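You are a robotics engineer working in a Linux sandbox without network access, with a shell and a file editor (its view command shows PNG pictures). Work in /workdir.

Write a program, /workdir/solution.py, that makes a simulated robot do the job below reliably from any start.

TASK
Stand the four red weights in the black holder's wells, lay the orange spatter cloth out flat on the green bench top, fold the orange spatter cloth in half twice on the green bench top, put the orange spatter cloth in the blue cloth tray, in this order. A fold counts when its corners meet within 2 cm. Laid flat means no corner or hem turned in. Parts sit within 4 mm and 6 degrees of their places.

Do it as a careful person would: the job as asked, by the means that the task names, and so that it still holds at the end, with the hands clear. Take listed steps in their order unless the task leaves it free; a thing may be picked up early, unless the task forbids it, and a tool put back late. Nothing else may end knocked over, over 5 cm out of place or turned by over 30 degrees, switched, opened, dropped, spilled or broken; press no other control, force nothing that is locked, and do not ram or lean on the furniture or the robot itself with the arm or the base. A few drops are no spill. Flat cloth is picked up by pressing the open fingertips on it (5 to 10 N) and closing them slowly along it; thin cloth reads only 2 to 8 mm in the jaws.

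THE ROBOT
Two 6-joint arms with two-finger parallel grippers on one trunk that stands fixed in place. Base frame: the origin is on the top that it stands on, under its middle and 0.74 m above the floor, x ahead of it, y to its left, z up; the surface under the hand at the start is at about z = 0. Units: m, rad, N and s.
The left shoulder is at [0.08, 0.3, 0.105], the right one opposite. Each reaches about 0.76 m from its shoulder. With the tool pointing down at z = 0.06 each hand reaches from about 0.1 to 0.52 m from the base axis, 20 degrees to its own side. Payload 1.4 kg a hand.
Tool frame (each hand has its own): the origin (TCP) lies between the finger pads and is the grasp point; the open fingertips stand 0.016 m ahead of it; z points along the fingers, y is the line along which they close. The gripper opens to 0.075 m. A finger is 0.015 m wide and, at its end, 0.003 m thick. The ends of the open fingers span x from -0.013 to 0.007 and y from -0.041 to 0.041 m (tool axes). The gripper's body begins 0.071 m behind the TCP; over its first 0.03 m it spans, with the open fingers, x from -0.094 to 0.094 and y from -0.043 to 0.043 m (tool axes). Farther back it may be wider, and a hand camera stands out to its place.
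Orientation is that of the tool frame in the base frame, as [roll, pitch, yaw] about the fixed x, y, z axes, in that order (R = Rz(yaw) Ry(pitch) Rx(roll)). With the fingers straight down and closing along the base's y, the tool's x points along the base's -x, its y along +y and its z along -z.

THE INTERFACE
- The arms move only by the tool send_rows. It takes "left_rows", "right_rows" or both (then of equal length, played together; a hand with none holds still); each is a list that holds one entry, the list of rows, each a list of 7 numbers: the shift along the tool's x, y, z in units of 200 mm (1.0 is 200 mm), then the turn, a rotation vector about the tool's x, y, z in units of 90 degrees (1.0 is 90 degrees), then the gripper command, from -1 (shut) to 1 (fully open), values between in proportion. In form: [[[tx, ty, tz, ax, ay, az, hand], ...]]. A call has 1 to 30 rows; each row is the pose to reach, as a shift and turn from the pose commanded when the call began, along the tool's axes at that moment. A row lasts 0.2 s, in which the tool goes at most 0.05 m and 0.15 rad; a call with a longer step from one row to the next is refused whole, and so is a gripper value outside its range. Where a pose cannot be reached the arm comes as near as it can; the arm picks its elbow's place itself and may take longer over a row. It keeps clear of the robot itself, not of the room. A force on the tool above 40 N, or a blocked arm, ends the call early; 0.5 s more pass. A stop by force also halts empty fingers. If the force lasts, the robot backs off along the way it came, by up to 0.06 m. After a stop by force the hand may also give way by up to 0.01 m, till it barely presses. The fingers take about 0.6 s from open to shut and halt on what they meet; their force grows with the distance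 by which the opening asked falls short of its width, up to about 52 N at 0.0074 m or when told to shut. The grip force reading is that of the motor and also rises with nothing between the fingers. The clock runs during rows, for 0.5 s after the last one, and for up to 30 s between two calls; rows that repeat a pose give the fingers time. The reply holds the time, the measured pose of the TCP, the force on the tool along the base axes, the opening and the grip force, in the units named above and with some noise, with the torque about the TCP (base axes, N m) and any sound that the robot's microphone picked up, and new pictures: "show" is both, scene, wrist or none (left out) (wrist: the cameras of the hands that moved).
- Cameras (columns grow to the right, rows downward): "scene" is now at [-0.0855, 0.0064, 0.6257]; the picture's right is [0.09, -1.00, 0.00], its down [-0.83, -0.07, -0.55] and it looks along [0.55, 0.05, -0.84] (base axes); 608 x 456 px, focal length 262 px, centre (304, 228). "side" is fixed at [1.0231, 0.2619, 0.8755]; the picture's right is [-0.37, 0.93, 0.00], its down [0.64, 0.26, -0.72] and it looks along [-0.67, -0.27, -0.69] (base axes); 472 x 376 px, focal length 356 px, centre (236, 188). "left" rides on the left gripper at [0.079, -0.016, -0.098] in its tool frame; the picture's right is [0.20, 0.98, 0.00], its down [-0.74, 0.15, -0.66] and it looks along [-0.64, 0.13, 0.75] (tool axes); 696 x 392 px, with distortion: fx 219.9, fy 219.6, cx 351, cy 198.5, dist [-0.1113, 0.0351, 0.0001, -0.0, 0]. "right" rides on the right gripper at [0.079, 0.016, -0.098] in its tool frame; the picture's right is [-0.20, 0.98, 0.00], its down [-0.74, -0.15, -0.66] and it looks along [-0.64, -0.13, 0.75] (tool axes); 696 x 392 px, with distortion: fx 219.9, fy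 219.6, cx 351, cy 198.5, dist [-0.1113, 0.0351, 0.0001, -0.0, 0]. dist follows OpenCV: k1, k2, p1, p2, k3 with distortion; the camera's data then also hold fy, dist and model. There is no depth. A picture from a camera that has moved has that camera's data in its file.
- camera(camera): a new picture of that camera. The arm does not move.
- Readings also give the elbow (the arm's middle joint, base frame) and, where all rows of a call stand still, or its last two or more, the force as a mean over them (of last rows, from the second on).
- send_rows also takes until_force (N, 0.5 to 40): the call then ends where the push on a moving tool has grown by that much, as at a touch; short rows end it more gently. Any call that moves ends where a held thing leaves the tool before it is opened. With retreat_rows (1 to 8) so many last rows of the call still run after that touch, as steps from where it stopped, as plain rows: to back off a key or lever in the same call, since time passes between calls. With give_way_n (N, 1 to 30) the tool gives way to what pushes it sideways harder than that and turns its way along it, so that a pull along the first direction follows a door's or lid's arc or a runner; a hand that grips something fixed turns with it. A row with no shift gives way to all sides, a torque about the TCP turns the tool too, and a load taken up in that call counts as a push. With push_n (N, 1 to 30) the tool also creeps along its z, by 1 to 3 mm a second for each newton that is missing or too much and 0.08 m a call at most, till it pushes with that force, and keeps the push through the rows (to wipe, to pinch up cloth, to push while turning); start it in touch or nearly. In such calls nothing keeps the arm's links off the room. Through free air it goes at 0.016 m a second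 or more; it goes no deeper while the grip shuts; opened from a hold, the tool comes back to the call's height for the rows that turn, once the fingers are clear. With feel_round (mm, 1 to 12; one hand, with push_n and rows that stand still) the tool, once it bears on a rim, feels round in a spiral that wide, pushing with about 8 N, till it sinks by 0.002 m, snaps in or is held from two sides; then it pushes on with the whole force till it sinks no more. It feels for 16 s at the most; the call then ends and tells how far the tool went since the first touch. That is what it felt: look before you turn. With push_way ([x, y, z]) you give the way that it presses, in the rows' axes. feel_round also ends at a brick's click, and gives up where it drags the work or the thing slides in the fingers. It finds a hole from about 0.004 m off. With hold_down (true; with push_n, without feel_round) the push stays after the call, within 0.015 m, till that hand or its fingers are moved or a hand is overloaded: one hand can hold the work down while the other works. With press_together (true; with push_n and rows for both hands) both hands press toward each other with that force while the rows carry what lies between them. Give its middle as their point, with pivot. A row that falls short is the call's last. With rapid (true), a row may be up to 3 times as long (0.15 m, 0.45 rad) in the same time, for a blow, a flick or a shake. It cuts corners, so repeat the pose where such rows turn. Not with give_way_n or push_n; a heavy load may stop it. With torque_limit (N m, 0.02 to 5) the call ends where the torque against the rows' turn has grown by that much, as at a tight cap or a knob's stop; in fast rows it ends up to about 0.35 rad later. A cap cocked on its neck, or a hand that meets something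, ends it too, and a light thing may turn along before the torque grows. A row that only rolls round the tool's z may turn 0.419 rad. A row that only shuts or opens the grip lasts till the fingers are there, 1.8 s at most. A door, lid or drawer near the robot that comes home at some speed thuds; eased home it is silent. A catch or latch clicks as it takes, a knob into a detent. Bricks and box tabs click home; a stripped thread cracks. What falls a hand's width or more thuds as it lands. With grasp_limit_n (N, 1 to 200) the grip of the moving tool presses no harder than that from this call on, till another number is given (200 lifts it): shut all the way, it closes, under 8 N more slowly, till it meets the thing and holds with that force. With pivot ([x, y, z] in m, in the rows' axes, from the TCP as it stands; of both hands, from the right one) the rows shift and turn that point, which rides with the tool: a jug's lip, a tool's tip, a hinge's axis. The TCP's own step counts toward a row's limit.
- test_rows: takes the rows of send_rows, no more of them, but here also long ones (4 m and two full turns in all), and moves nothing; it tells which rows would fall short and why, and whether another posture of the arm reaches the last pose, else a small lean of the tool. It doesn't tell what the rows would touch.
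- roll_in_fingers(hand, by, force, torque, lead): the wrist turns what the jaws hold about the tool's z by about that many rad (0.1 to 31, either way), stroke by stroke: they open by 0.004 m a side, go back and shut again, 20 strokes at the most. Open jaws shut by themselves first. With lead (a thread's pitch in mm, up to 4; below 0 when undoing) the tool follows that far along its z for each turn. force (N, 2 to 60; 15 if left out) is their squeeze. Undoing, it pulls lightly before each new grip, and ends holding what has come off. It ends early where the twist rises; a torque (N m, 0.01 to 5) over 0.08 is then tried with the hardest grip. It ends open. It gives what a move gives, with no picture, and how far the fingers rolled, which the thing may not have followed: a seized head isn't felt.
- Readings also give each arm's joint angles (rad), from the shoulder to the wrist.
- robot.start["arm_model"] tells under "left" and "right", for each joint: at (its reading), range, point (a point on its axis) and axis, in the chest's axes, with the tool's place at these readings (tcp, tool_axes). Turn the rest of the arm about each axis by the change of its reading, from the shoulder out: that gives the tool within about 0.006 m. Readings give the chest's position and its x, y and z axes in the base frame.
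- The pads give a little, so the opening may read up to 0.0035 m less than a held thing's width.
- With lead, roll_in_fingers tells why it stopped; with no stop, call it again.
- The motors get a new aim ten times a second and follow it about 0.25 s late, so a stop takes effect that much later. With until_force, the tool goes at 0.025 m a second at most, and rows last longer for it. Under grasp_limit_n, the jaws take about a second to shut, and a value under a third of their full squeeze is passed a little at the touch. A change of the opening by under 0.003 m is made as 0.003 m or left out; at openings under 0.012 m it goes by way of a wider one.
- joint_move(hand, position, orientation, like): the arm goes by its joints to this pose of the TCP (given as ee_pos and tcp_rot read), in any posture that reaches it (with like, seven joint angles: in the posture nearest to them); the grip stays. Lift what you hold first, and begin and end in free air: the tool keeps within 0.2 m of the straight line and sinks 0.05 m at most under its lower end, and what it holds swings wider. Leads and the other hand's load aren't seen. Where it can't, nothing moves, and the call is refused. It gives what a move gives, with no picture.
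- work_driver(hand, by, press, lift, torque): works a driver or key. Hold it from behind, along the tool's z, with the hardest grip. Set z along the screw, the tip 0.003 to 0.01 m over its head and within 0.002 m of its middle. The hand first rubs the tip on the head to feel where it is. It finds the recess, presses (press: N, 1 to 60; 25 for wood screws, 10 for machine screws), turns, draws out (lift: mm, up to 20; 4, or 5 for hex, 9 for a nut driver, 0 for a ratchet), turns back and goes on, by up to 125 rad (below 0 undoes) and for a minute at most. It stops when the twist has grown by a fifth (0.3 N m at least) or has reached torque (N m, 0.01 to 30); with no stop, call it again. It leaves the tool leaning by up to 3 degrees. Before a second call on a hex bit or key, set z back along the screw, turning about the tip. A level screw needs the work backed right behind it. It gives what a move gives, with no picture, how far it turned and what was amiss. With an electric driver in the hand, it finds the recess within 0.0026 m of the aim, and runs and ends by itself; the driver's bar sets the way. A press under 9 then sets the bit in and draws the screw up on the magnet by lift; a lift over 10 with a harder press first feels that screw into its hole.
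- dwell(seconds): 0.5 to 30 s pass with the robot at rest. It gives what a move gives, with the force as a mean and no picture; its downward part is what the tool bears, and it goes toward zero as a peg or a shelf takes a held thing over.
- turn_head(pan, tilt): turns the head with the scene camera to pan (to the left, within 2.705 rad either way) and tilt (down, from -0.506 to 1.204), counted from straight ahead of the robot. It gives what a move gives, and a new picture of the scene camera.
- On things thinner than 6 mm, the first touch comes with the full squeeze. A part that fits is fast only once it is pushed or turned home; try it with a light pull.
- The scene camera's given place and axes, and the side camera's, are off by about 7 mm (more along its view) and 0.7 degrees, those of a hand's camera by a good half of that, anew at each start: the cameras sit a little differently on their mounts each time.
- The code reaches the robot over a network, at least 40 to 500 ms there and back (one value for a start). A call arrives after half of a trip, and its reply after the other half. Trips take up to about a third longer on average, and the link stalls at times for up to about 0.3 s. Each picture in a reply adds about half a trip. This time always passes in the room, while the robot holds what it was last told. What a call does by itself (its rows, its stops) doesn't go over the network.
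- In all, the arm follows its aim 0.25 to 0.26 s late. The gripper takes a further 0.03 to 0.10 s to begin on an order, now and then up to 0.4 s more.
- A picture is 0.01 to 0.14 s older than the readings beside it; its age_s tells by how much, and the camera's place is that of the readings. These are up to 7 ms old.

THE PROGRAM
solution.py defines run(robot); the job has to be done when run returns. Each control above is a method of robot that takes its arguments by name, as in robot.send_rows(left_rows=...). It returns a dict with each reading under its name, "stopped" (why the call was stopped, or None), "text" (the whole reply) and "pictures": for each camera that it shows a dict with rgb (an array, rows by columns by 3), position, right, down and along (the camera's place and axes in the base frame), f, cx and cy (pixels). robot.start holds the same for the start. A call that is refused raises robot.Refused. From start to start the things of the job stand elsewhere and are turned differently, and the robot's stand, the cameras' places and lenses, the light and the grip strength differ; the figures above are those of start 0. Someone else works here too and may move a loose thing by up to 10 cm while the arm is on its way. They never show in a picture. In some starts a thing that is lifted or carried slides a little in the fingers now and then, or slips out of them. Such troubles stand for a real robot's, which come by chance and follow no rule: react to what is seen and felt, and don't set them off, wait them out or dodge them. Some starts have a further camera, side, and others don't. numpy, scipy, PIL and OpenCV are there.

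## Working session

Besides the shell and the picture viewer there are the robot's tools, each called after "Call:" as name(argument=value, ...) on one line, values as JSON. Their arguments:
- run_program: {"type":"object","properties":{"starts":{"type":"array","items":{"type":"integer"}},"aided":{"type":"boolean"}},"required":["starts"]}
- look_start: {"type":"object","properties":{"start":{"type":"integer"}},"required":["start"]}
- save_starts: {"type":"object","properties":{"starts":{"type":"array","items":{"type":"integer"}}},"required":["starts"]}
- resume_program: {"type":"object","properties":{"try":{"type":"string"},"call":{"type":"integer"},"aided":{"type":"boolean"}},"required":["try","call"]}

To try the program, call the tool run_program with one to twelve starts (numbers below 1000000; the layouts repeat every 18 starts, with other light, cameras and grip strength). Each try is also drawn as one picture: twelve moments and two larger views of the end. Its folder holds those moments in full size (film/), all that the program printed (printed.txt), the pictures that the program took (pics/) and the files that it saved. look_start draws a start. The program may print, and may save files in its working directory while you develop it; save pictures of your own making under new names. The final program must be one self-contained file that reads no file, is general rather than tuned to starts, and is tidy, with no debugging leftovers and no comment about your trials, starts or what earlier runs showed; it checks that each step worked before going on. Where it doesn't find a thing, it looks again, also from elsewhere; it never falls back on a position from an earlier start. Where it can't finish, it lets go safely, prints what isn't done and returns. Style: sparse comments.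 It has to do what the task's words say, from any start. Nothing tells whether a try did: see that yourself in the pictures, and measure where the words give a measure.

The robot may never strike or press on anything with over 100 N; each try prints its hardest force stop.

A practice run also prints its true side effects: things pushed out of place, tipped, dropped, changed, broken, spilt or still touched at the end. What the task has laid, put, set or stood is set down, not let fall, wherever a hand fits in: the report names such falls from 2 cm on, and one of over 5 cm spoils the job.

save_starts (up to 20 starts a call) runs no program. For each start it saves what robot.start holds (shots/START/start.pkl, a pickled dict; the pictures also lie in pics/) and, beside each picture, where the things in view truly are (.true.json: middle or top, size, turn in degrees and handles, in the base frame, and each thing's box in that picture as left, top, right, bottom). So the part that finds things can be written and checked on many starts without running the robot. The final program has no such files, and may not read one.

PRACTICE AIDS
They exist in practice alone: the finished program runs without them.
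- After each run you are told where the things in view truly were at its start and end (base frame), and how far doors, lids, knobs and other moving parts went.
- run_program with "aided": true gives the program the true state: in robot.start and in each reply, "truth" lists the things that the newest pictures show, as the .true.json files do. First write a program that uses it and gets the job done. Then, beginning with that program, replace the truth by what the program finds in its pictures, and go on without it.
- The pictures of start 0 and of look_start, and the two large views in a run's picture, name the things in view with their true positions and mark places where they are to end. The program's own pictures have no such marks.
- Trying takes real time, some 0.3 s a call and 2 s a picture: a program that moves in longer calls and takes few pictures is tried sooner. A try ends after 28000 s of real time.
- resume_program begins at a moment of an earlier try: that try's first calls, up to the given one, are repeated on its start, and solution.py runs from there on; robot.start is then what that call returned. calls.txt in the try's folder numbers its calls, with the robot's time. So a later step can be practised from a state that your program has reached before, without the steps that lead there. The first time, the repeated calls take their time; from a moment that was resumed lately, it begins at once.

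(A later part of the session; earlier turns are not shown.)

```bash
cd /workdir && cat src/6_cloth.py
```

```text
# ---------------------------------------------------------------- the cloth

HALF = CLOTH_SIDE / 2
WHOLE_RANGE, FOLDED_RANGE = (CLOTH_SIDE - .016, CLOTH_SIDE + .018), (HALF - .035, HALF + .02)


class Cloth:
    """Spreads, folds and stows the cloth; a picture after each step decides what comes next."""

    def __init__(self, rig, bench):
        self.rig, self.bench, self.hands = rig, bench, Hands(rig)
        self.folds = 0
        self.hem_tries = self.shifts = 0
        self.missed = []

    def put_away(self):
        for _ in range(24):
            self.rig.park(*self.rig.arms)
            view, patch = self.find()
            sheet = Sheet(view, patch)
            if self.folds == 2 and self.is_stowed(patch, sheet):
                return
            try:
                self.advance(patch, sheet)
            except Stopped:
                self.set_down()
        raise Unfinished('the cloth does not lie folded twice in the tray')

    def find(self):
        for heading in (None, 1., 1.9):
            if heading:
                self.rig.park(*self.rig.arms, heading=heading)
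            view = self.bench.survey()
            for arm in self.rig.arms:
                arm.obstacles = self.bench.obstacles
            patch = Patch(view)
            if patch.area > .004:
                return view, patch
        raise Unfinished('the cloth is not to be seen on the bench')

    def is_stowed(self, patch, sheet):
        return outside(self.bench.tray, TRAY.foot[0], patch.rim).max() < .004 and max(*sheet.depths, *sheet.widths) < HALF + .03

    def advance(self, patch, sheet):
        if sheet.measures(WHOLE_RANGE, WHOLE_RANGE, .016):
            self.folds = self.hem_tries = 0
            if not self.shift(sheet, self.place, 0., .02):
                self.fold_once(sheet)
        elif self.folds and sheet.measures(FOLDED_RANGE, WHOLE_RANGE, .018):
            self.folds = 1
            stance = self.straddle(sheet.centre, sheet.yaw)
            if stance[0] > .13 or not self.shift(sheet, *self.strip_place(), .005):
                self.fold_again(sheet, *stance[1:])
        elif self.folds == 2 and sheet.measures(FOLDED_RANGE, FOLDED_RANGE, .022):
            self.stow(sheet)
        elif self.overhangs(patch) and self.shifts < 2:
            self.shifts += 1
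            self.draw_back(patch)
        else:
            self.folds = self.shifts = 0
            self.spread(patch)

    def set_down(self):
        """After a mishap, lays what is still held back on the bench."""
        rig, hands = self.rig, self.hands
        held = [arm for arm in rig.arms if hands.holds(arm)]
        aloft = any(arm.pose[0][2] > .07 or arm.pose[0][0] > self.bench.edge for arm in held)
        keeper = max(held, key=lambda arm: -abs(arm.base[1] - self.place[1])) if aloft else None
        for arm in rig.arms:
            if arm is not keeper:
                rig.recover(arm)
                rig.park(arm)
        if keeper:
            rig.recover(keeper, let_go=False)
            hands.roll[keeper] = np.clip(-keeper.q[5] * keeper.axes[5] @ keeper.tcp_axes[:, 2], -1.6, 1.6)
            try:
                hands.carry({keeper: (at(self.place + [.08, 0], .42), None)},
                            {keeper: (np.array([.24, self.place[1] + .04 * keeper.side, .035]), None)}, pace=.03)
                hands.let_go(keeper)
            except Stopped:
                rig.recover(keeper)

    @property
    def place(self):
        """Where the middle of the flat cloth belongs."""
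        return np.array([self.bench.edge - HALF - .025, np.clip(0., *self.bench.lane(HALF + .035))])

    def shift(self, sheet, centre, yaw, tolerance):
        """Slides the cloth to a place by its leading hem, unless it is there or will not come nearer."""
        size = sheet.depths.mean(), sheet.widths.mean()
        off = norm(square(sheet.centre, sheet.yaw, size) - square(centre, yaw, size)).max()
        tight = self.bench.room(square(sheet.centre, sheet.yaw, size)) < 0 or sheet.corners[:, 0].max() > self.bench.edge - .004
        if off < tolerance * (1 if tight else 2) or self.shifts >= 2:
            self.shifts = 0
            return False
        self.shifts += 1
        self.slide(sheet.centre, sheet.yaw, size[0], centre, yaw)
        return True

    def slide(self, centre, yaw, depth, goal, goal_yaw):
        ahead = (depth / 2 - .05) * (1 if goal[0] > centre[0] + .01 else -1)
        self.hands.slide({arm: [middle + ahead * towards(angle) + arm.side * .11 * across(towards(angle))
                                for middle, angle in ((centre, yaw), (goal, goal_yaw))] for arm in self.rig.arms})

    # -------- spreading

    def spread(self, patch):
        """Two neighbouring corners come by way of two opposite ones: the lowest point of a hanging cloth is a corner."""
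        hands, (x, y) = self.hands, self.place
        hem = self.hem_corners(patch) if self.hem_tries < 3 else None
        self.hem_tries = self.hem_tries + 1 if hem else 0
        if hem:
            self.take(hem)
        else:
            arm = self.take_tip(patch)
            for _ in range(3):
                self.take_far_end(arm)
                span = hands.stretch(x, y, .34)
                if span > 1.16 * CLOTH_SIDE:
                    break
                hands.let_go(arm)
                self.rig.park(arm)
                arm = self.rig.other(arm)
            else:
                raise Stopped('opposite corners were not found')
            self.take_apex(span - .01)
        span = hands.stretch(x - .02, y, .42)
        if not .78 * CLOTH_SIDE < span < 1.04 * CLOTH_SIDE:
            raise Stopped('these are not neighbouring corners')
        self.lay_out(span - .005)

    def tip_cost(self, arm, tip, inward):
        point = tip + .025 * inward
        fingers = point + np.outer([-.03, 0, .03], across(inward))
        walls = min(outside(self.bench.holder, HOLDER.top[0], fingers).min(),
                    np.abs(outside(self.bench.tray, TRAY.top[0] - .006, fingers)).min(), self.bench.edge - point[0])
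        return (self.hands.stance(arm, point, inward)[0] + 3 * (walls < .004)
                + sum(norm(tip - other) < .03 for other in self.missed))

    def hem_corners(self, patch):
        """The far corners of a cloth that lies nearly open, or else its near ones."""
        options = []
        for ahead in (1, -1) if patch.area > .55 * CLOTH_SIDE ** 2 else ():
            tips = {arm: patch.rim[np.argmax(patch.rim @ [ahead, arm.side])] for arm in self.rig.arms}
            tips = {arm: (tip, patch.inward(tip)) for arm, tip in tips.items()}
            span = norm(np.subtract(*(tip for tip, _ in tips.values())))
            if .3 < span < .44:
                options.append((20 * abs(span - CLOTH_SIDE) - ahead + sum(self.tip_cost(arm, *tips[arm]) for arm in tips), tips))
        cost, tips = min(options, key=lambda option: option[0], default=(np.inf, None))
        return tips if cost < 3.5 else None

    def take_tip(self, patch):
        middle = patch.points.mean(0)
        tips = sorted(((fill - 2 * norm(tip - middle), tip, patch.inward(tip)) for tip, fill in patch.tips()),
                      key=lambda option: option[0])[:5] + [(1., middle, towards(0.))]
        options = [(rank + .15 * self.tip_cost(arm, tip, inward) + .08 * (arm is self.bench.holder_arm), arm, tip, inward)
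                   for rank, tip, inward in tips for arm in self.rig.arms]
        _, arm, tip, inward = min(options, key=lambda option: option[0])
        self.take({arm: (tip, inward)})
        return arm

    def take(self, tips, jaw=.042, depth=.024):
        """Pinches just inside each tip, as the hand's own picture shows it."""
        hands, grips = self.hands, {}
        for arm, (tip, inward) in tips.items():
            self.missed.append(tip)
            grips[arm] = self.grip_at(arm, tip, inward, depth)
        for arm, view in hands.hover(grips).items():
            tip, inward = tips[arm]
            patch = Patch(view, tip, (.11, .11))
            if not len(patch.points) or norm(patch.points - grips[arm][0]).min() > .02:
                raise Stopped('the cloth is not where it was')
            near = [(norm(other - tip), other) for other, _ in patch.tips() if patch.inward(other) @ inward > .5]
            gap, other = min(near, key=lambda option: option[0], default=(1., None))
            if gap < .03:
                grips[arm] = self.grip_at(arm, other, patch.inward(other), depth, grips[arm][1])
        hands.pinch(grips, jaw, tries=2)
        del self.missed[-len(tips):]

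    def grip_at(self, arm, tip, inward, depth, axes=None):
        point = tip + depth * inward
        if axes is not None:
            return point, axes
        _, axes, self.hands.facing[arm] = self.hands.stance(arm, point, inward)
        if axes is None:
            raise Stopped('out of reach')
        return point, axes

    def take_second(self, arm, within, reach, **options):
        """While the other hand holds on, takes the point of the outline that reaches farthest."""
        rig = self.rig
        for _ in range(3):
            patch = Patch(rig.look())
            rim = patch.rim[within(patch.rim)]
            if not len(rim):
                break
            tip = rim[np.argmax(reach(rim))]
            try:
                return self.take({arm: (tip, patch.inward(tip))}, **options)
            except Stopped:
                self.hands.confirm([rig.other(arm)])
                rig.recover(arm)
                rig.park(arm)
        raise Stopped('no second corner could be taken')

    def take_far_end(self, arm):
        """Lets the cloth hang from one hand and draws it out along the bench; the other hand takes its end."""
        hands, edge, y = self.hands, self.bench.edge, self.place[1]
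        back = .04 * (arm is self.bench.tray_arm)
        top, end = np.array([edge - .17 - back, y - .1 * arm.side, .52]), np.array([edge - .08 - back, y + .42 * arm.side, .18])
        hands.carry({arm: (at(.7 * arm.goal[0] + .3 * top, .22), None)}, {arm: (top, None)}, rest=1)
        hands.carry({arm: (end, -arm.side * np.pi / 2)}, rest=1)
        self.take_second(self.rig.other(arm), lambda rim: (end[1] - rim[:, 1]) * arm.side > .15, lambda rim: norm(rim - end[:2]))

    def take_apex(self, span):
        """Lays the doubled triangle down; one hand lets go and takes the upper corner at its apex."""
        hands, (x, y) = self.hands, self.place
        arm = min(self.rig.arms, key=lambda arm: abs(arm.base[1] - y + .03))
        hands.carry_both([(x + .15, .3), (.25, .1)], y - .02 * arm.side, span, pace=.03)
        hands.carry({arm: (np.array([.23, y + .09 * arm.side, .04]), None)})
        hands.let_go(arm)
        self.rig.park(arm)
        self.take_second(arm, lambda rim: np.abs(rim[:, 1] - y) < .2, lambda rim: rim[:, 0], jaw=.036, depth=.021)

    def lay_out(self, span):
        """Swings the lower hem in and lays the cloth away from it, so that the held corners drop over the bench's edge."""
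        hands, edge, y = self.hands, self.bench.edge, self.place[1]
        x = max(edge - .335, .24)
        swing = [(x + .08, .435), (x + .04, .44), (x, .44), (x, .41), (x + .02, .37)]
        for attempt in range(3):
            down = np.linspace((x + .05, .33), (edge - .01, .08), 11), np.linspace((edge, .065), (edge + .07 - .02 * attempt, .035), 4)
            hands.carry_both([(x + .12, .435)], y, span, .7, pace=.025, rest=4)
            hands.carry_both(np.vstack([swing, *down]), y, span, .7, pace=.06, rapid=True, rest=1)
            patch = Patch(self.rig.look(), (edge - .25, y), (.24, .35))
            if patch.area > .25 * CLOTH_SIDE ** 2:
                hem = self.near_hem(patch, y)
                if hem.max() < edge - .285 or attempt and np.median(hem) < edge - .265 and patch.area > .5 * CLOTH_SIDE ** 2:
                    return hands.let_go(*self.rig.arms)
        raise Stopped('the cloth has not opened')

    @staticmethod
    def near_hem(patch, y):
        return np.array([patch.points[np.abs(patch.points[:, 1] - y - aside) < .004, 0].min(initial=1.)
                         for aside in np.linspace(-.12, .12, 13)])

    def overhangs(self, patch):
        at_edge = patch.rim[patch.rim[:, 0] > self.bench.edge - .008, 1]
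        return patch.area > .4 * CLOTH_SIDE ** 2 and len(at_edge) > 0 and np.ptp(at_edge) > .2

    def draw_back(self, patch):
        y = np.percentile(patch.points[:, 1], [3, 97]).mean()
        self.slide(np.array([np.percentile(self.near_hem(patch, y), 70) + HALF, y]), 0., CLOTH_SIDE, self.place, 0.)

    # -------- folding: lifted by its middle line, the cloth hangs with its corners together

    def fold_once(self, sheet):
        hands, grips = self.hands, {}
        for arm in self.rig.arms:
            hands.facing[arm], hands.lean[arm] = 1, 0.
            point = self.side_middle(arm, sheet.corners)
            grips[arm] = point, hands.upright(arm, point, sheet.yaw - arm.side * np.pi / 2)
        for arm, view in hands.hover(grips).items():
            grips[arm] = self.side_middle(arm, sheet.seen_by(view, np.full(2, CLOTH_SIDE), [.002, .002])), grips[arm][1]
        centre, yaw = self.strip_place()
        hands.pinch(grips, .04, 10., tries=3)
        left, right = (grips[arm][0] for arm in self.rig.arms)
        span, middle = norm(left - right) + .01, (left + right) / 2
        hands.together(hands.abreast(at(middle + [.02, 0], .12), sheet.yaw, span, 0., .02),
                       hands.abreast(at(middle + [.05, 0], .27), 0., span, .3))
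        self.lay_fold(span, centre + [0, middle[1] - sheet.centre[1]], yaw)
        self.folds = 1

    @staticmethod
    def side_middle(arm, corners):
        right, left = corners[:2].mean(0), corners[2:].mean(0)
        return (left if arm.side > 0 else right) + arm.side * .018 * unit(right - left)

    def straddle(self, centre, yaw):
        """Two hands one behind the other on a strip: the room between the arms, the far arm and its lean."""
        best = 0., None, None
        for far in self.rig.arms:
            near, out = self.rig.other(far), (HALF / 2 - .018) * towards(yaw)
            lean = next((lean for lean in np.arange(0, .55, .1) if self.hands.can_touch(far, centre + out, tool(yaw, lean))), None)
            if lean is not None and self.hands.can_touch(near, centre - out, tool(yaw, .6)):
                a, b = (arm.links(arm.solve(self.hands.touching(point, R, .015), R)[0])[0] for arm, point, R
                        in ((far, centre + out, tool(yaw, lean)), (near, centre - out, tool(yaw, .6))))
                room = min(norm(a[3:] - b[2]).min(), norm(b[3:] - a[2]).min(), .18) - .02 * lean
                best = max(best, (room, far, lean), key=lambda option: option[0])
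        return best

    def strip_place(self):
        """A place for the strip from which both hands can take it for the second fold."""
        best, y = (-1., np.array([.335, self.place[1]]), 0.), self.place[1]
        options = itertools.product((0., .08, -.08, .16, -.16), (.335, .36, .385), (0., .015, -.015, .03, -.03))
        for yaw, x, aside in sorted(options, key=lambda option: 2 * abs(option[0]) + 3 * option[1] + 2 * abs(option[2])):
            centre = np.array([x, y + aside])
            outline = cloth_outline(square(centre, yaw, (HALF, CLOTH_SIDE)), 0.)[1][:, :2]
            squeeze = max(0., .012 - self.bench.room(outline))
            if .15 - 2 * squeeze > best[0]:
                score = min(self.straddle(centre, yaw)[0], .15) - 2 * squeeze - .03 * abs(yaw)
                best = max(best, (score, centre, yaw), key=lambda option: option[0])
            if best[0] > .147:
                break
        return best[1:]

    def fold_again(self, sheet, far, lean):
        rig, hands = self.rig, self.hands
        if far is None:
            self.folds = 0
            raise Stopped('the strip is out of reach')
        near, ahead = rig.other(far), towards(sheet.yaw)
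        hands.facing, hands.lean = {far: -1, near: 1}, {far: -lean, near: .6}
        size, grips = np.array([sheet.depths.mean(), CLOTH_SIDE + .002]), {}
        for arm, hem, inside, back, R in ((far, [1, 2], -.02, .09, tool(sheet.yaw, lean)), (near, [0, 3], .014, 0., tool(sheet.yaw, .6))):
            above = hands.touching(sheet.corners[hem].mean(0) + (inside - back) * ahead, R, .04 + .3 * back)
            view = rig.go(arm, *rig.route(arm, above + [0, .1 * arm.side, .01], R), Step(above, jaw=OPEN), look=True)
            grips[arm] = sheet.seen_by(view, size, [.005, .002])[hem].mean(0) + inside * ahead, R
            rig.go(arm, Step(hands.touching(*grips[arm], .03)), rest=0)
        hands.pinch(grips, OPEN, 10., tries=3)
        span, middle = norm(grips[far][0] - grips[near][0]) + .008, (grips[far][0] + grips[near][0]) / 2
        centre = np.array([self.bench.edge - .14, np.clip(.05 * far.side, *self.bench.lane(HALF / 2 + .03))])
        yaw, steps = sheet.yaw - far.side * np.pi / 2, []
        for share, onward, z in ((.08, 0., .1), (.35, 0., .245), (.55, .55, .26), (.75, .75, .26), (1., 1., .26)):
            hands.lean[far] = -lean + onward * (lean + .1)
            steps.append(hands.abreast(at(middle + onward * (centre - middle), z), yaw * (1 - share), span, .45 * share, .025))
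        hands.together(*steps)
        self.lay_fold(span, centre, 0.)
        self.folds = 2

    def lay_fold(self, span, centre, yaw):
        """Draws the hanging halves in over the bench's edge, which keeps their hems from turning under."""
        hands, edge, ahead = self.hands, self.bench.edge, towards(yaw)
        end = centre - .09 * ahead
        y = end[1] + .3 * ahead[1]
        hands.together(*(hands.abreast([edge + x, y, z], 0., span, tilt)
                         for x, z, tilt in ((-.075, .27, .5), (.035, .25, .7), (.04, .13, .7))), rest=2)
        hands.together(hands.abreast([edge - .025, y, .05], 0., span, .7, .02),
                       hands.abreast([edge - .115, .7 * y + .3 * end[1], .035], .4 * yaw, span, .6, .02),
                       hands.abreast(at(end + .03 * ahead, .025), yaw, span, .5, .02),
                       hands.abreast(at(end, .02), yaw, span, .5, .01), rest=1)
        self.rig.move({arm: [Step(jaw=arm.width * 2.5 + .01), Step(arm.goal[0] + at(-.03 * ahead, .008), pace=.008),
                             Step(arm.goal[0] + at(-.03 * ahead, .05))] for arm in self.rig.arms}, rest=0)

    # -------- into the tray

    def stow(self, sheet):
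        """Pinches all layers near the leading side, trails the packet over the rim and smooths the ridge out again."""
        rig, hands, bench, arm = self.rig, self.hands, self.bench, self.bench.tray_arm

        def side_towards(yaw, way):
            return max((towards(yaw + k * np.pi / 2) for k in range(4)), key=lambda side: side @ way)

        def step(point, way, height, pace=.02):
            R = hands.upright(arm, point, bearing(way) - arm.side * np.pi / 2)
            return Step(hands.touching(point, R, height), R, press=0., pace=pace)

        lead = side_towards(sheet.yaw, unit(bench.tray[:2] - sheet.centre) + [0, arm.side])
        point = sheet.centre + (HALF / 2 - .062) * lead
        R = step(point, lead, 0.).R
        view = hands.hover({arm: (point, R)}, .06)[arm]
        corners = sheet.seen_by(view, np.array([sheet.depths.mean(), sheet.widths.mean()]), [.004, .004])
        point = corners.mean(0) + (np.sort((corners - corners.mean(0)) @ lead)[2:].mean() - .062) * lead
        hands.pinch({arm: (point, R)}, OPEN, 10., tries=2, least=.0035)
        bench.survey()
        way, tray = side_towards(bench.tray[2], unit(bench.tray[:2] - point) + [0, arm.side]), bench.tray[:2]
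        rig.go(arm, step(point + .02 * lead, lead, .035, .01), step(tray - .21 * way, way, .062), step(tray - .03 * way, way, .06),
               step(tray + .04 * way, way, .04), step(tray + .03 * way, way, .005, .008), Step(press=7., rows=2))
        hands.confirm([arm])
        rig.go(arm, Step(arm.goal[0] + at(.018 * way, 0), jaw=OPEN, rows=8), Step(press=0.), Step(arm.goal[0] + at(.018 * way, .06), pace=.015))
```

```bash
cd /workdir && cat src/2_vision.py src/2_vision_cloth.py src/3_setup.py
```

```text
# ---------------------------------------------------------------- pictures

class View:
    """A picture with its colour classes and its camera's corrected pose."""

    def __init__(self, picture, arm=None):
        self.rgb = picture['rgb']
        self.focal = np.array([picture['f'], picture.get('fy', picture['f'])])
        self.centre = np.array([picture['cx'], picture['cy']]) - .5
        self.bend = picture.get('dist', (0., 0.))[:2]
        if arm:
            self.q = arm.q
            self.mount(arm)
        else:
            self.place = np.array(picture['position'])
            self.axes = Rotation.from_matrix([picture[k] for k in ('right', 'down', 'along')]).as_matrix()
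        r, g, b = cv2.GaussianBlur(self.rgb.astype(np.float32), (0, 0), .7).transpose(2, 0, 1)
        warm, cold = (r - g) / (r + g + 10), (b - g) / (b + g + 10)
        self.light = (r + g + b) / 3
        self.masks = {'green': (warm < -.08) & (cold < .08), 'blue': (warm < -.1) & (cold > .12),
                      'red': (warm > .35) & (cold > -.17), 'orange': (warm > .14) & (cold < -.17),
                      'grey': (np.abs(warm) < .1) & (np.abs(cold) < .17)}
        dim = self.masks['green'] & (g < .5 * np.median(np.r_[g[self.masks['green']], 0]))
        self.masks['black'] = self.masks['grey'] & (self.light < 130) | dim
        self.masks['bench'] = self.masks['green'] & ~dim
        self.contrast = {'blue': g - b, 'red': g - r, 'orange': g - r, 'grey': g - r, 'black': 1.7 * g - r}

    def mount(self, arm, error=None):
        self.hand = p, R = arm.true(self.q, error)[:2]
        self.place, self.axes = p + R @ arm.lens_place, arm.lens_turn @ R.T

    def corrected(self, error):
        view = object.__new__(View)
        view.__dict__.update(self.__dict__)
        view.place, view.axes = self.place + error[3:] @ self.axes, turn(error[:3]) @ self.axes
        return view

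    def project(self, points):
        local = (points - self.place) @ self.axes.T
        flat = local[..., :2] / np.maximum(local[..., 2:], 1e-3)
        r2 = (flat ** 2).sum(-1, keepdims=True)
        return flat * (1 + self.bend[0] * r2 + self.bend[1] * r2 ** 2) * self.focal + self.centre

    def rays(self, pixels):
        flat = seen = (pixels - self.centre) / self.focal
        for _ in range(10):
            r2 = (flat ** 2).sum(-1, keepdims=True)
            flat = seen / (1 + self.bend[0] * r2 + self.bend[1] * r2 ** 2)
        return np.concatenate([flat, np.ones_like(flat[..., :1])], -1) @ self.axes

    def on_level(self, pixels, z=0.):
        rays = self.rays(pixels)
        return (self.place + rays * (z - self.place[2]) / np.minimum(rays[..., 2:], -1e-3))[..., :2]

    def blobs(self, colour, least):
        count, labels, stats, _ = cv2.connectedComponentsWithStats(self.masks[colour].astype(np.uint8))
        return [np.argwhere(labels == k)[:, ::-1] for k in range(1, count) if stats[k, cv2.CC_STAT_AREA] >= least]


class Chart:
    """A picture seen from above, on one level."""

    def __init__(self, view, z=0., cell=.005, low=(-.1, -.85), high=(.8, .85)):
        self.view, self.low, self.cell = view, np.array(low), cell
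        x, y = (np.arange(a, b, cell) for a, b in zip(low, high))
        points = np.stack(np.broadcast_arrays(x[None], y[:, None], z), -1)
        self.pixels = np.clip(view.project(points), -9999, 9999).astype(np.float32)

    def __getitem__(self, colour):
        return cv2.remap(self.view.masks[colour].astype(np.float32), self.pixels, None, cv2.INTER_LINEAR)

    def points(self, cells):
        return self.low + self.cell * np.asarray(cells)

    def cells(self, points):
        return (points - self.low) / self.cell

    def room(self, free, points):
        """How far the points lie inside a mask."""
        mask = np.pad(free[1:-1, 1:-1].astype(np.uint8), 1)
        return self.cell * sample(cv2.distanceTransform(mask, cv2.DIST_L2, 5), self.cells(points))


def sample(image, pixels):
    return map_coordinates(image.astype(np.float32), [pixels[..., 1], pixels[..., 0]], order=1)


Box = namedtuple('Box', 'colour top foot height')
HOLDER = Box('black', np.array([.1435, .1435]), np.array([.1435, .1435]), .017)
TRAY = Box('blue', np.array([.281, .281]), np.array([.274, .274]), .026)
PLATE = Box('grey', np.array([.07, .198]), np.array([.07, .198]), .002)
WELL_PITCH, WELL_FLOOR = .073, .005
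DISC_RADIUS, DISC_HEIGHT, KNOB_HEIGHT, KNOB_WIDTH = .02, .012, .043, .021
CLOTH_SIDE = .41
BLEED = {'red': .8, 'orange': 0.}  # pixels by which bright colours spread beyond their edges


def wells_of(holder):
    return square(holder, holder[2], WELL_PITCH)


def box_outline(box, pose, eye, level=0.):
    """Colour, points and anticlockwise tangents of a box's outline as seen from the eye."""
    points, tangents = [], []
    for k in range(4):
        out = towards(pose[2] + k * np.pi / 2)
        beyond = (eye[:2] - pose[:2]) @ out - box.top[k % 2] / 2
        shows_foot = beyond * box.height / (eye[2] - box.height) > (box.top - box.foot)[k % 2] / 2
        size, z = (box.foot, 0.) if shows_foot else (box.top, box.height)
        along = np.linspace(-.42, .42, 20)[:, None] * size[1 - k % 2] * across(out)
        points.append(np.c_[pose[:2] + out * size[k % 2] / 2 + along, np.full(20, z + level)])
        tangents.append(np.tile(at(across(out), 0), (20, 1)))
    return box.colour, np.vstack(points), np.vstack(tangents)


def disc_outline(foot, eye, sunk=False):
    low, high = np.linspace(-1.3, 1.3, 15), np.linspace(1.75, 2.2, 3)
    rim = towards(bearing(eye - foot) + np.r_[low, high, -high]).T
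    points = np.c_[DISC_RADIUS * rim, np.r_[np.full(15, sunk * DISC_HEIGHT), np.full(6, DISC_HEIGHT)]]
    return 'red', foot + points, np.c_[across(rim), np.zeros(len(rim))]


def cloth_outline(corners, z):
    hems = np.roll(corners, -1, 0) - corners
    points = (corners[:, None] + np.linspace(.05, .95, 30)[:, None] * hems[:, None]).reshape(-1, 2)
    return 'orange', np.c_[points, np.full(120, z)], np.c_[np.repeat(unit(hems), 30, 0), np.zeros(120)]


def outline_pixels(view, outline):
    pixels = view.project(outline[1])
    return pixels, across(unit(view.project(outline[1] + 1e-4 * outline[2]) - pixels))


def borders(view, colour):
    return view.masks[colour], ~view.masks[colour] if colour in BLEED else view.masks['bench']


def best_shift(view, outline, reach):
    pixels, normals = outline_pixels(view, outline)
    steps = np.arange(-reach, reach + 1, 2)
    shifts = np.array(list(itertools.product(steps, steps)))
    inside, outside = borders(view, outline[0])
    score = sum((sample(inside, pixels + shifts[:, None] - d * normals)
                 * sample(outside, pixels + shifts[:, None] + d * normals)).sum(1) for d in (4, 8))
    return shifts[np.argmax(score - .05 * norm(shifts))]


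def find_edges(view, outline, reach, shift=0):
    pixels, normals = outline_pixels(view, outline)
    pixels = pixels + shift
    steps = np.arange(-reach - 3, reach + 3.01, .5)
    lines = pixels[:, None] + steps[None, :, None] * normals[:, None]
    inside, outside = (sample(mask, lines) > .7 for mask in borders(view, outline[0]))
    profile = sample(view.contrast[outline[0]], lines)
    slope = profile[:, 2:] - profile[:, :-2]
    valid = slope[:, 5:-5] * inside[:, :-12] * outside[:, 12:]
    near = valid.argmax(1)[:, None] + 5 + np.arange(-4, 5)
    weight = np.maximum(np.take_along_axis(slope, near, 1), 0) ** 2 + 1e-9
    offset = (weight * steps[1:-1][near]).sum(1) / weight.sum(1) - BLEED.get(outline[0], 0.)
    limits = np.array(view.rgb.shape[1::-1]) - 1
    seen = ((lines[:, [0, -1]] > 0) & (lines[:, [0, -1]] < limits)).all((1, 2))
    return pixels + offset[:, None] * normals, normals, seen & (valid.max(1) > 2)


def fit_outlines(sights, guess, spread, reaches, search=0):
    """Fits the numbers that sights(x) turns into (view, outline) pairs; also counts each outline's matches."""
    x = guess = np.array(guess, float)
    for reach in reaches:
        found = [find_edges(view, outline, reach, best_shift(view, outline, search) if search else 0)
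                 for view, outline in sights(x)]
        search, soft = 0, max(.4, reach / 3)

        def misses(x):
            return [((view.project(outline[1]) - pixels) * normals).sum(1)[good]
                    for (view, outline), (pixels, normals, good) in zip(sights(x), found)]

        def cost(z):
            miss = np.concatenate(misses(guess + z * spread))
            return np.r_[np.sign(miss) * soft * np.sqrt(np.log1p((miss / (soft * stretch)) ** 2)) * stretch, .6 * z]

        for stretch in (10, 1) if reach > 6 else (1,):
            x = guess + spread * least_squares(cost, (x - guess) / spread, max_nfev=8).x
    return x, [int((np.abs(miss) < 1.2).sum()) for miss in misses(x)]


def find_box(view, box):
    """Rough pose of a square thing on the bench, or None."""
    chart = Chart(view, box.height / 2)
    inside, green = chart[box.colour], chart['green']
    half, best = box.top[0] / 2, (0, None)
    steps = np.arange(-int(1.6 * half / chart.cell), int(1.6 * half / chart.cell) + 1) * chart.cell
    for yaw in np.arange(-np.pi / 4, np.pi / 4, .07):
        x, y = np.meshgrid(steps, steps)
        out = np.maximum(np.abs(x * np.cos(yaw) + y * np.sin(yaw)), np.abs(y * np.cos(yaw) - x * np.sin(yaw))) - half
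        core, ring = (out < 0) * 1., ((out > .002) & (out < .022)) * 1.
        filled = cv2.filter2D(inside, -1, core / core.sum()) - 2 * cv2.filter2D(green, -1, core / core.sum())
        score = np.maximum(filled, 0) * cv2.filter2D(green, -1, ring / ring.sum())
        if score.max() > best[0]:
            best = score.max(), np.r_[chart.points(np.unravel_index(score.argmax(), score.shape)[::-1]), yaw]
    return best[1] if best[0] > .15 else None


def find_fingertip(view, expected):
    """The pixel of a fingertip in front of a plain coloured ground, or None."""
    x, y = np.round(expected).astype(int) - 26
    patch = cv2.GaussianBlur(view.rgb[y:y + 56, x:x + 52].astype(np.float32), (0, 0), .8)
    chroma = patch - patch.mean(2, keepdims=True)
    contrast = chroma @ unit(np.median(chroma[:30].reshape(-1, 3), 0))
    ground, finger = np.percentile(contrast, 60), np.percentile(contrast[-10:], 8)
    if ground - finger < 7:
        return None
    mask = cv2.resize(contrast, None, fx=4, fy=4, interpolation=cv2.INTER_CUBIC) < (ground + finger) / 2
    _, labels, stats, _ = cv2.connectedComponentsWithStats(mask.astype(np.uint8))
    rows, columns = np.nonzero(labels == 1 + stats[1:, cv2.CC_STAT_AREA].argmax())
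    top = rows.min()
    if top < 12 or top > 175 or not (14 < (rows == top + 16).sum() < 56 and (rows == top + 48).sum() < 95):
        return None
    return np.array([x + (columns[rows < top + 6].mean() - 1.5) / 4, y + (top - 1.5) / 4])


class Patch:
    """The cloth's silhouette on one level, as far as a picture shows it."""

    def __init__(self, view, centre=(.35, 0.), half=(.45, .8), z=.002):
        self.chart = chart = Chart(view, z, .002, np.subtract(centre, half), np.add(centre, half))
        count, labels, stats, _ = cv2.connectedComponentsWithStats((chart['orange'] > .5).astype(np.uint8))
        areas = stats[:, cv2.CC_STAT_AREA] * (np.arange(count) > 0)
        self.mask = (areas >= max(.15 * areas.max(), 40))[labels].astype(np.uint8)
        self.points = chart.points(np.argwhere(self.mask)[:, ::-1])
        self.area = len(self.points) * chart.cell ** 2
        contours = cv2.findContours(self.mask, cv2.RETR_EXTERNAL, cv2.CHAIN_APPROX_NONE)[0]
        self.cells = np.vstack([np.zeros((0, 1, 2), int), *contours])[:, 0]
        self.rim = chart.points(self.cells)

    def inward(self, point, radius=.045):
        return unit(self.points[norm(self.points - point) < radius].mean(0) - point)

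    def tips(self):
        """The points that stick out, each with the share of cloth round it: a quarter at a right angle."""
        x, y = self.cells.T
        fills = []
        for size in (21, 41):
            disc = cv2.getStructuringElement(cv2.MORPH_ELLIPSE, (size, size)).astype(np.float32)
            fills.append(cv2.filter2D(self.mask.astype(np.float32), -1, disc / disc.sum())[y, x])
        fill, tips = np.mean(fills, 0), []
        for k in np.argsort(fill):
            if fill[k] < .42 and fill[k] <= fill[norm(self.rim - self.rim[k]) < .025].min() and all(
                    norm(self.rim[k] - tip) > .025 for tip, _ in tips):
                tips.append((self.rim[k], fill[k]))
        return tips


class Sheet:
    """The cloth as a quadrilateral; its depth runs along its yaw, its width across."""

    def __init__(self, view, patch):
        centre, size, angle = cv2.minAreaRect(patch.rim.astype(np.float32))
        quarters = round(angle / 90)
        box = square(np.array(centre), np.radians(angle - 90 * quarters), size[::-1] if quarters % 2 else size)
        self.corners = corners = fit_outlines(lambda x: [(view, cloth_outline(x.reshape(4, 2), .002))], box.ravel(), .01,
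                                              (5, 3, 2))[0].reshape(4, 2)
        hems = np.roll(corners, -1, 0) - corners
        self.depths, self.widths = norm(hems[::2]), norm(hems[1::2])
        self.centre, self.yaw = corners.mean(0), bearing(hems[0] - hems[2] - across(hems[1] - hems[3]))
        outline = (corners[:, None] + np.linspace(0, 1, 100)[:, None] * hems[:, None]).reshape(-1, 2)
        gaps = norm(outline[:, None] - patch.rim)
        self.flaw = max(gaps.min(0).max(), gaps.min(1).max())

    def measures(self, depth, width, flaw):
        return (self.flaw < flaw and depth[0] < self.depths.min() and self.depths.max() < depth[1]
                and width[0] < self.widths.min() and self.widths.max() < width[1])

    def seen_by(self, view, size, doubt):
        """The corners in the terms of a hand's readings, from that hand's picture."""
        def corners(x):
            return square(self.centre, self.yaw, size + x[6:])

        x, counts = fit_outlines(lambda x: [(view.corrected(x[:6]), cloth_outline(corners(x), .002))], np.zeros(8),
                                 np.r_[[.015] * 3, [.012] * 3, doubt], (20, 10, 4, 2))
        seen, tip = view.corrected(x[:6]), view.hand[0] + TIP * view.hand[1][:, 2]
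        drift = (seen.place + view.axes @ (tip - view.place) @ seen.axes - tip)[:2]
        if counts[0] < 35 or norm(drift) > .025:
            raise Stopped('the cloth is not where it was')
        return corners(x) - drift


# ---------------------------------------------------------------- calibration and survey

FINGERTIPS = np.array([[.0065, -.0395, TIP], [.0065, .0395, TIP]])


class Bench:
    """Where the holder and the tray stand, and the calibration that rests on them."""

    def __init__(self, rig):
        self.rig = rig
        self.view = self.holder = self.tray = self.edge = self.holder_arm = self.tray_arm = None

    def calibrate(self):
        rig = self.rig
        for arm in rig.arms:
            p = arm.pose[0]
            rig.anchor(arm, at(p, .14), tool(arm.heading(p), .2))
        for heading, tilt in ((1.45, 1.), (1.1, .9), (1.7, 1.1)):
            rig.park(*rig.arms, heading=heading)
            view = View(rig.call('turn_head', pan=0., tilt=tilt)['pictures']['scene'])
            if self.calibrate_scene(view) and self.calibrate_lenses() and self.calibrate_arms():
                return
        raise Unfinished('the holder and the tray could not be measured')

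    def calibrate_scene(self, view):
        rough = find_box(view, HOLDER), find_box(view, TRAY)
        if rough[0] is None or rough[1] is None:
            return False

        def sights(x):
            seen = view.corrected(x[:6])
            boxes = [(HOLDER, x[6:9]), (TRAY, x[9:])] + [(PLATE, at(arm.base - .001, 0)) for arm in self.rig.arms]
            return [(seen, box_outline(box, pose, view.place)) for box, pose in boxes]

        spread = np.r_[[.012] * 3, .007, .007, .012, [.03, .03, .1] * 2]
        x, counts = fit_outlines(sights, np.r_[np.zeros(6), rough[0], rough[1]], spread, (8, 4, 2))
        self.rig.scene_error, self.holder, self.tray = x[:6], x[6:9], x[9:]
        self.view = view.corrected(x[:6])
        self.holder_arm, self.tray_arm = sorted(self.rig.arms, key=lambda arm: norm(arm.base - self.holder[:2]))
        self.edge = self.far_edge(self.view)
        return min(counts[:2]) >= 25

    @staticmethod
    def far_edge(view):
        chart = Chart(view, 0., .002, (.3, -.25), (.85, .25))
        green = cv2.morphologyEx((chart['green'] > .5).astype(np.uint8), cv2.MORPH_OPEN, np.ones((7, 7)))
        return chart.low[0] + chart.cell * np.percentile((green * np.arange(green.shape[1])).max(1), 60)

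    def plain_views(self, arm):
        """Poses in which both fingertips stand out against the bench or the tray, the best first."""
        chart = Chart(self.view)
        headings, reaches = (x.ravel() for x in np.meshgrid(np.arange(-1.3, .55, .1) * -arm.side, np.arange(.2, .37, .02)))
        out = towards(headings).T
        spots = arm.base + reaches[:, None] * out
        room = np.min([sum(chart.room(chart[colour] > .5, spots + .03 * out + side * across(out))
                           for colour in ('green', 'blue')) for side in (-.06, .06)], 0)
        return [(at(spots[k], .075), tool(headings[k])) for k in np.argsort(-room)]

    def calibrate_lenses(self):
        rig = self.rig
        waiting = {arm: self.plain_views(arm) for arm in rig.arms}
        for k in (0, 4, 12):
            rig.move({arm: rig.route(arm, *poses[k]) for arm, poses in waiting.items()}, look=True)
            waiting = {arm: poses for arm, poses in waiting.items() if not self.calibrate_lens(arm, rig.views[arm])}
            if not waiting:
                return True
        return False

    @staticmethod
    def calibrate_lens(arm, view):
        tips = view.hand[0] + FINGERTIPS @ view.hand[1].T
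        pixels = [find_fingertip(view, expected) for expected in view.project(tips)]
        if pixels[0] is None or pixels[1] is None:
            return False
        fit = least_squares(lambda x: np.r_[(view.project(tips - x) - pixels).ravel(), 80 * x], np.zeros(3))
        if np.abs(fit.fun).max() > 2.5:
            return False
        arm.lens_place = arm.lens_place + view.hand[1].T @ fit.x
        return True

    def calibrate_arms(self):
        rig = self.rig
        targets = {self.tray_arm: (TRAY, self.tray), self.holder_arm: (HOLDER, self.holder)}
        views = {arm: [] for arm in rig.arms}
        for back, aside, z, lean, swivel in ((.04, -.03, .12, .1, .7), (.03, 0, .1, 0., 0.), (.01, 0, .1, .45, 0.),
                                             (.04, .08, .12, .1, -.8)):
            plans = {}
            for arm, (_, pose) in targets.items():
                out = unit(pose[:2] - arm.base)
                reach = np.clip(norm(pose[:2] - arm.base) - back, .19, .33)
                p = at(arm.base + reach * out - arm.side * aside * across(out), z)
                R = tool(arm.heading(p), lean, -arm.side * swivel)
                plans[arm] = [Step(p, R)] if views[arm] else rig.route(arm, p, R)
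            rig.move(plans, look=True, rest=2)
            for arm in rig.arms:
                views[arm].append(rig.views[arm])
        return all([self.calibrate_joints(arm, views[arm], *targets[arm]) for arm in rig.arms])

    @staticmethod
    def calibrate_joints(arm, views, box, pose):
        eyes = []
        for view in views:
            view.mount(arm)
            eyes.append(view.place)

        def sights(x):
            for view, eye in zip(views, eyes):
                view.mount(arm, x[:9])
                yield view, box_outline(box, x[9:], eye)

        spread = np.r_[.012, .01, .01, .06, .04, .04, [.004] * 3, .0012, .0012, .004]
        x, counts = fit_outlines(sights, np.r_[np.zeros(9), pose], spread, (14, 8, 4, 2), search=40)
        if sorted(counts)[1] < 18:
            return False
        arm.error = x[:9]
        return True

    def survey(self):
        """A scene picture, in which the holder and the tray are found anew if they have moved."""
        view = self.view = self.rig.look()
        self.holder, self.tray = (self.follow(view, box, pose) for box, pose in ((HOLDER, self.holder), (TRAY, self.tray)))
        return view

    @staticmethod
    def follow(view, box, pose):
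        def fit(guess):
            return fit_outlines(lambda x: [(view, box_outline(box, x, view.place))], guess, np.array([.01, .01, .05]), (4, 2))

        x, count = fit(pose)
        if count[0] >= 40:
            return x if norm(x[:2] - pose[:2]) > .003 else pose
        rough = find_box(view, box)
        if rough is not None:
            x, again = fit(rough)
            if again[0] > max(25, count[0] + 10):
                return x
        return pose

    @property
    def wells(self):
        return wells_of(self.holder)

    @property
    def obstacles(self):
        return [(self.holder, HOLDER.top[0], .052), (self.tray, TRAY.top[0], TRAY.height)]

    def room(self, points):
        return min(outside(pose, size, points).min() for pose, size, _ in self.obstacles)

    def lane(self, margin):
        """The range of y between the holder and the tray, less a margin on each side as far as there is room."""
        spans = sorted(square(pose, pose[2], size)[:, 1].tolist() for pose, size, _ in self.obstacles)
        low, high = max(spans[0]), min(spans[1])
        return min(low + margin, (low + high) / 2), max(high - margin, (low + high) / 2)
```

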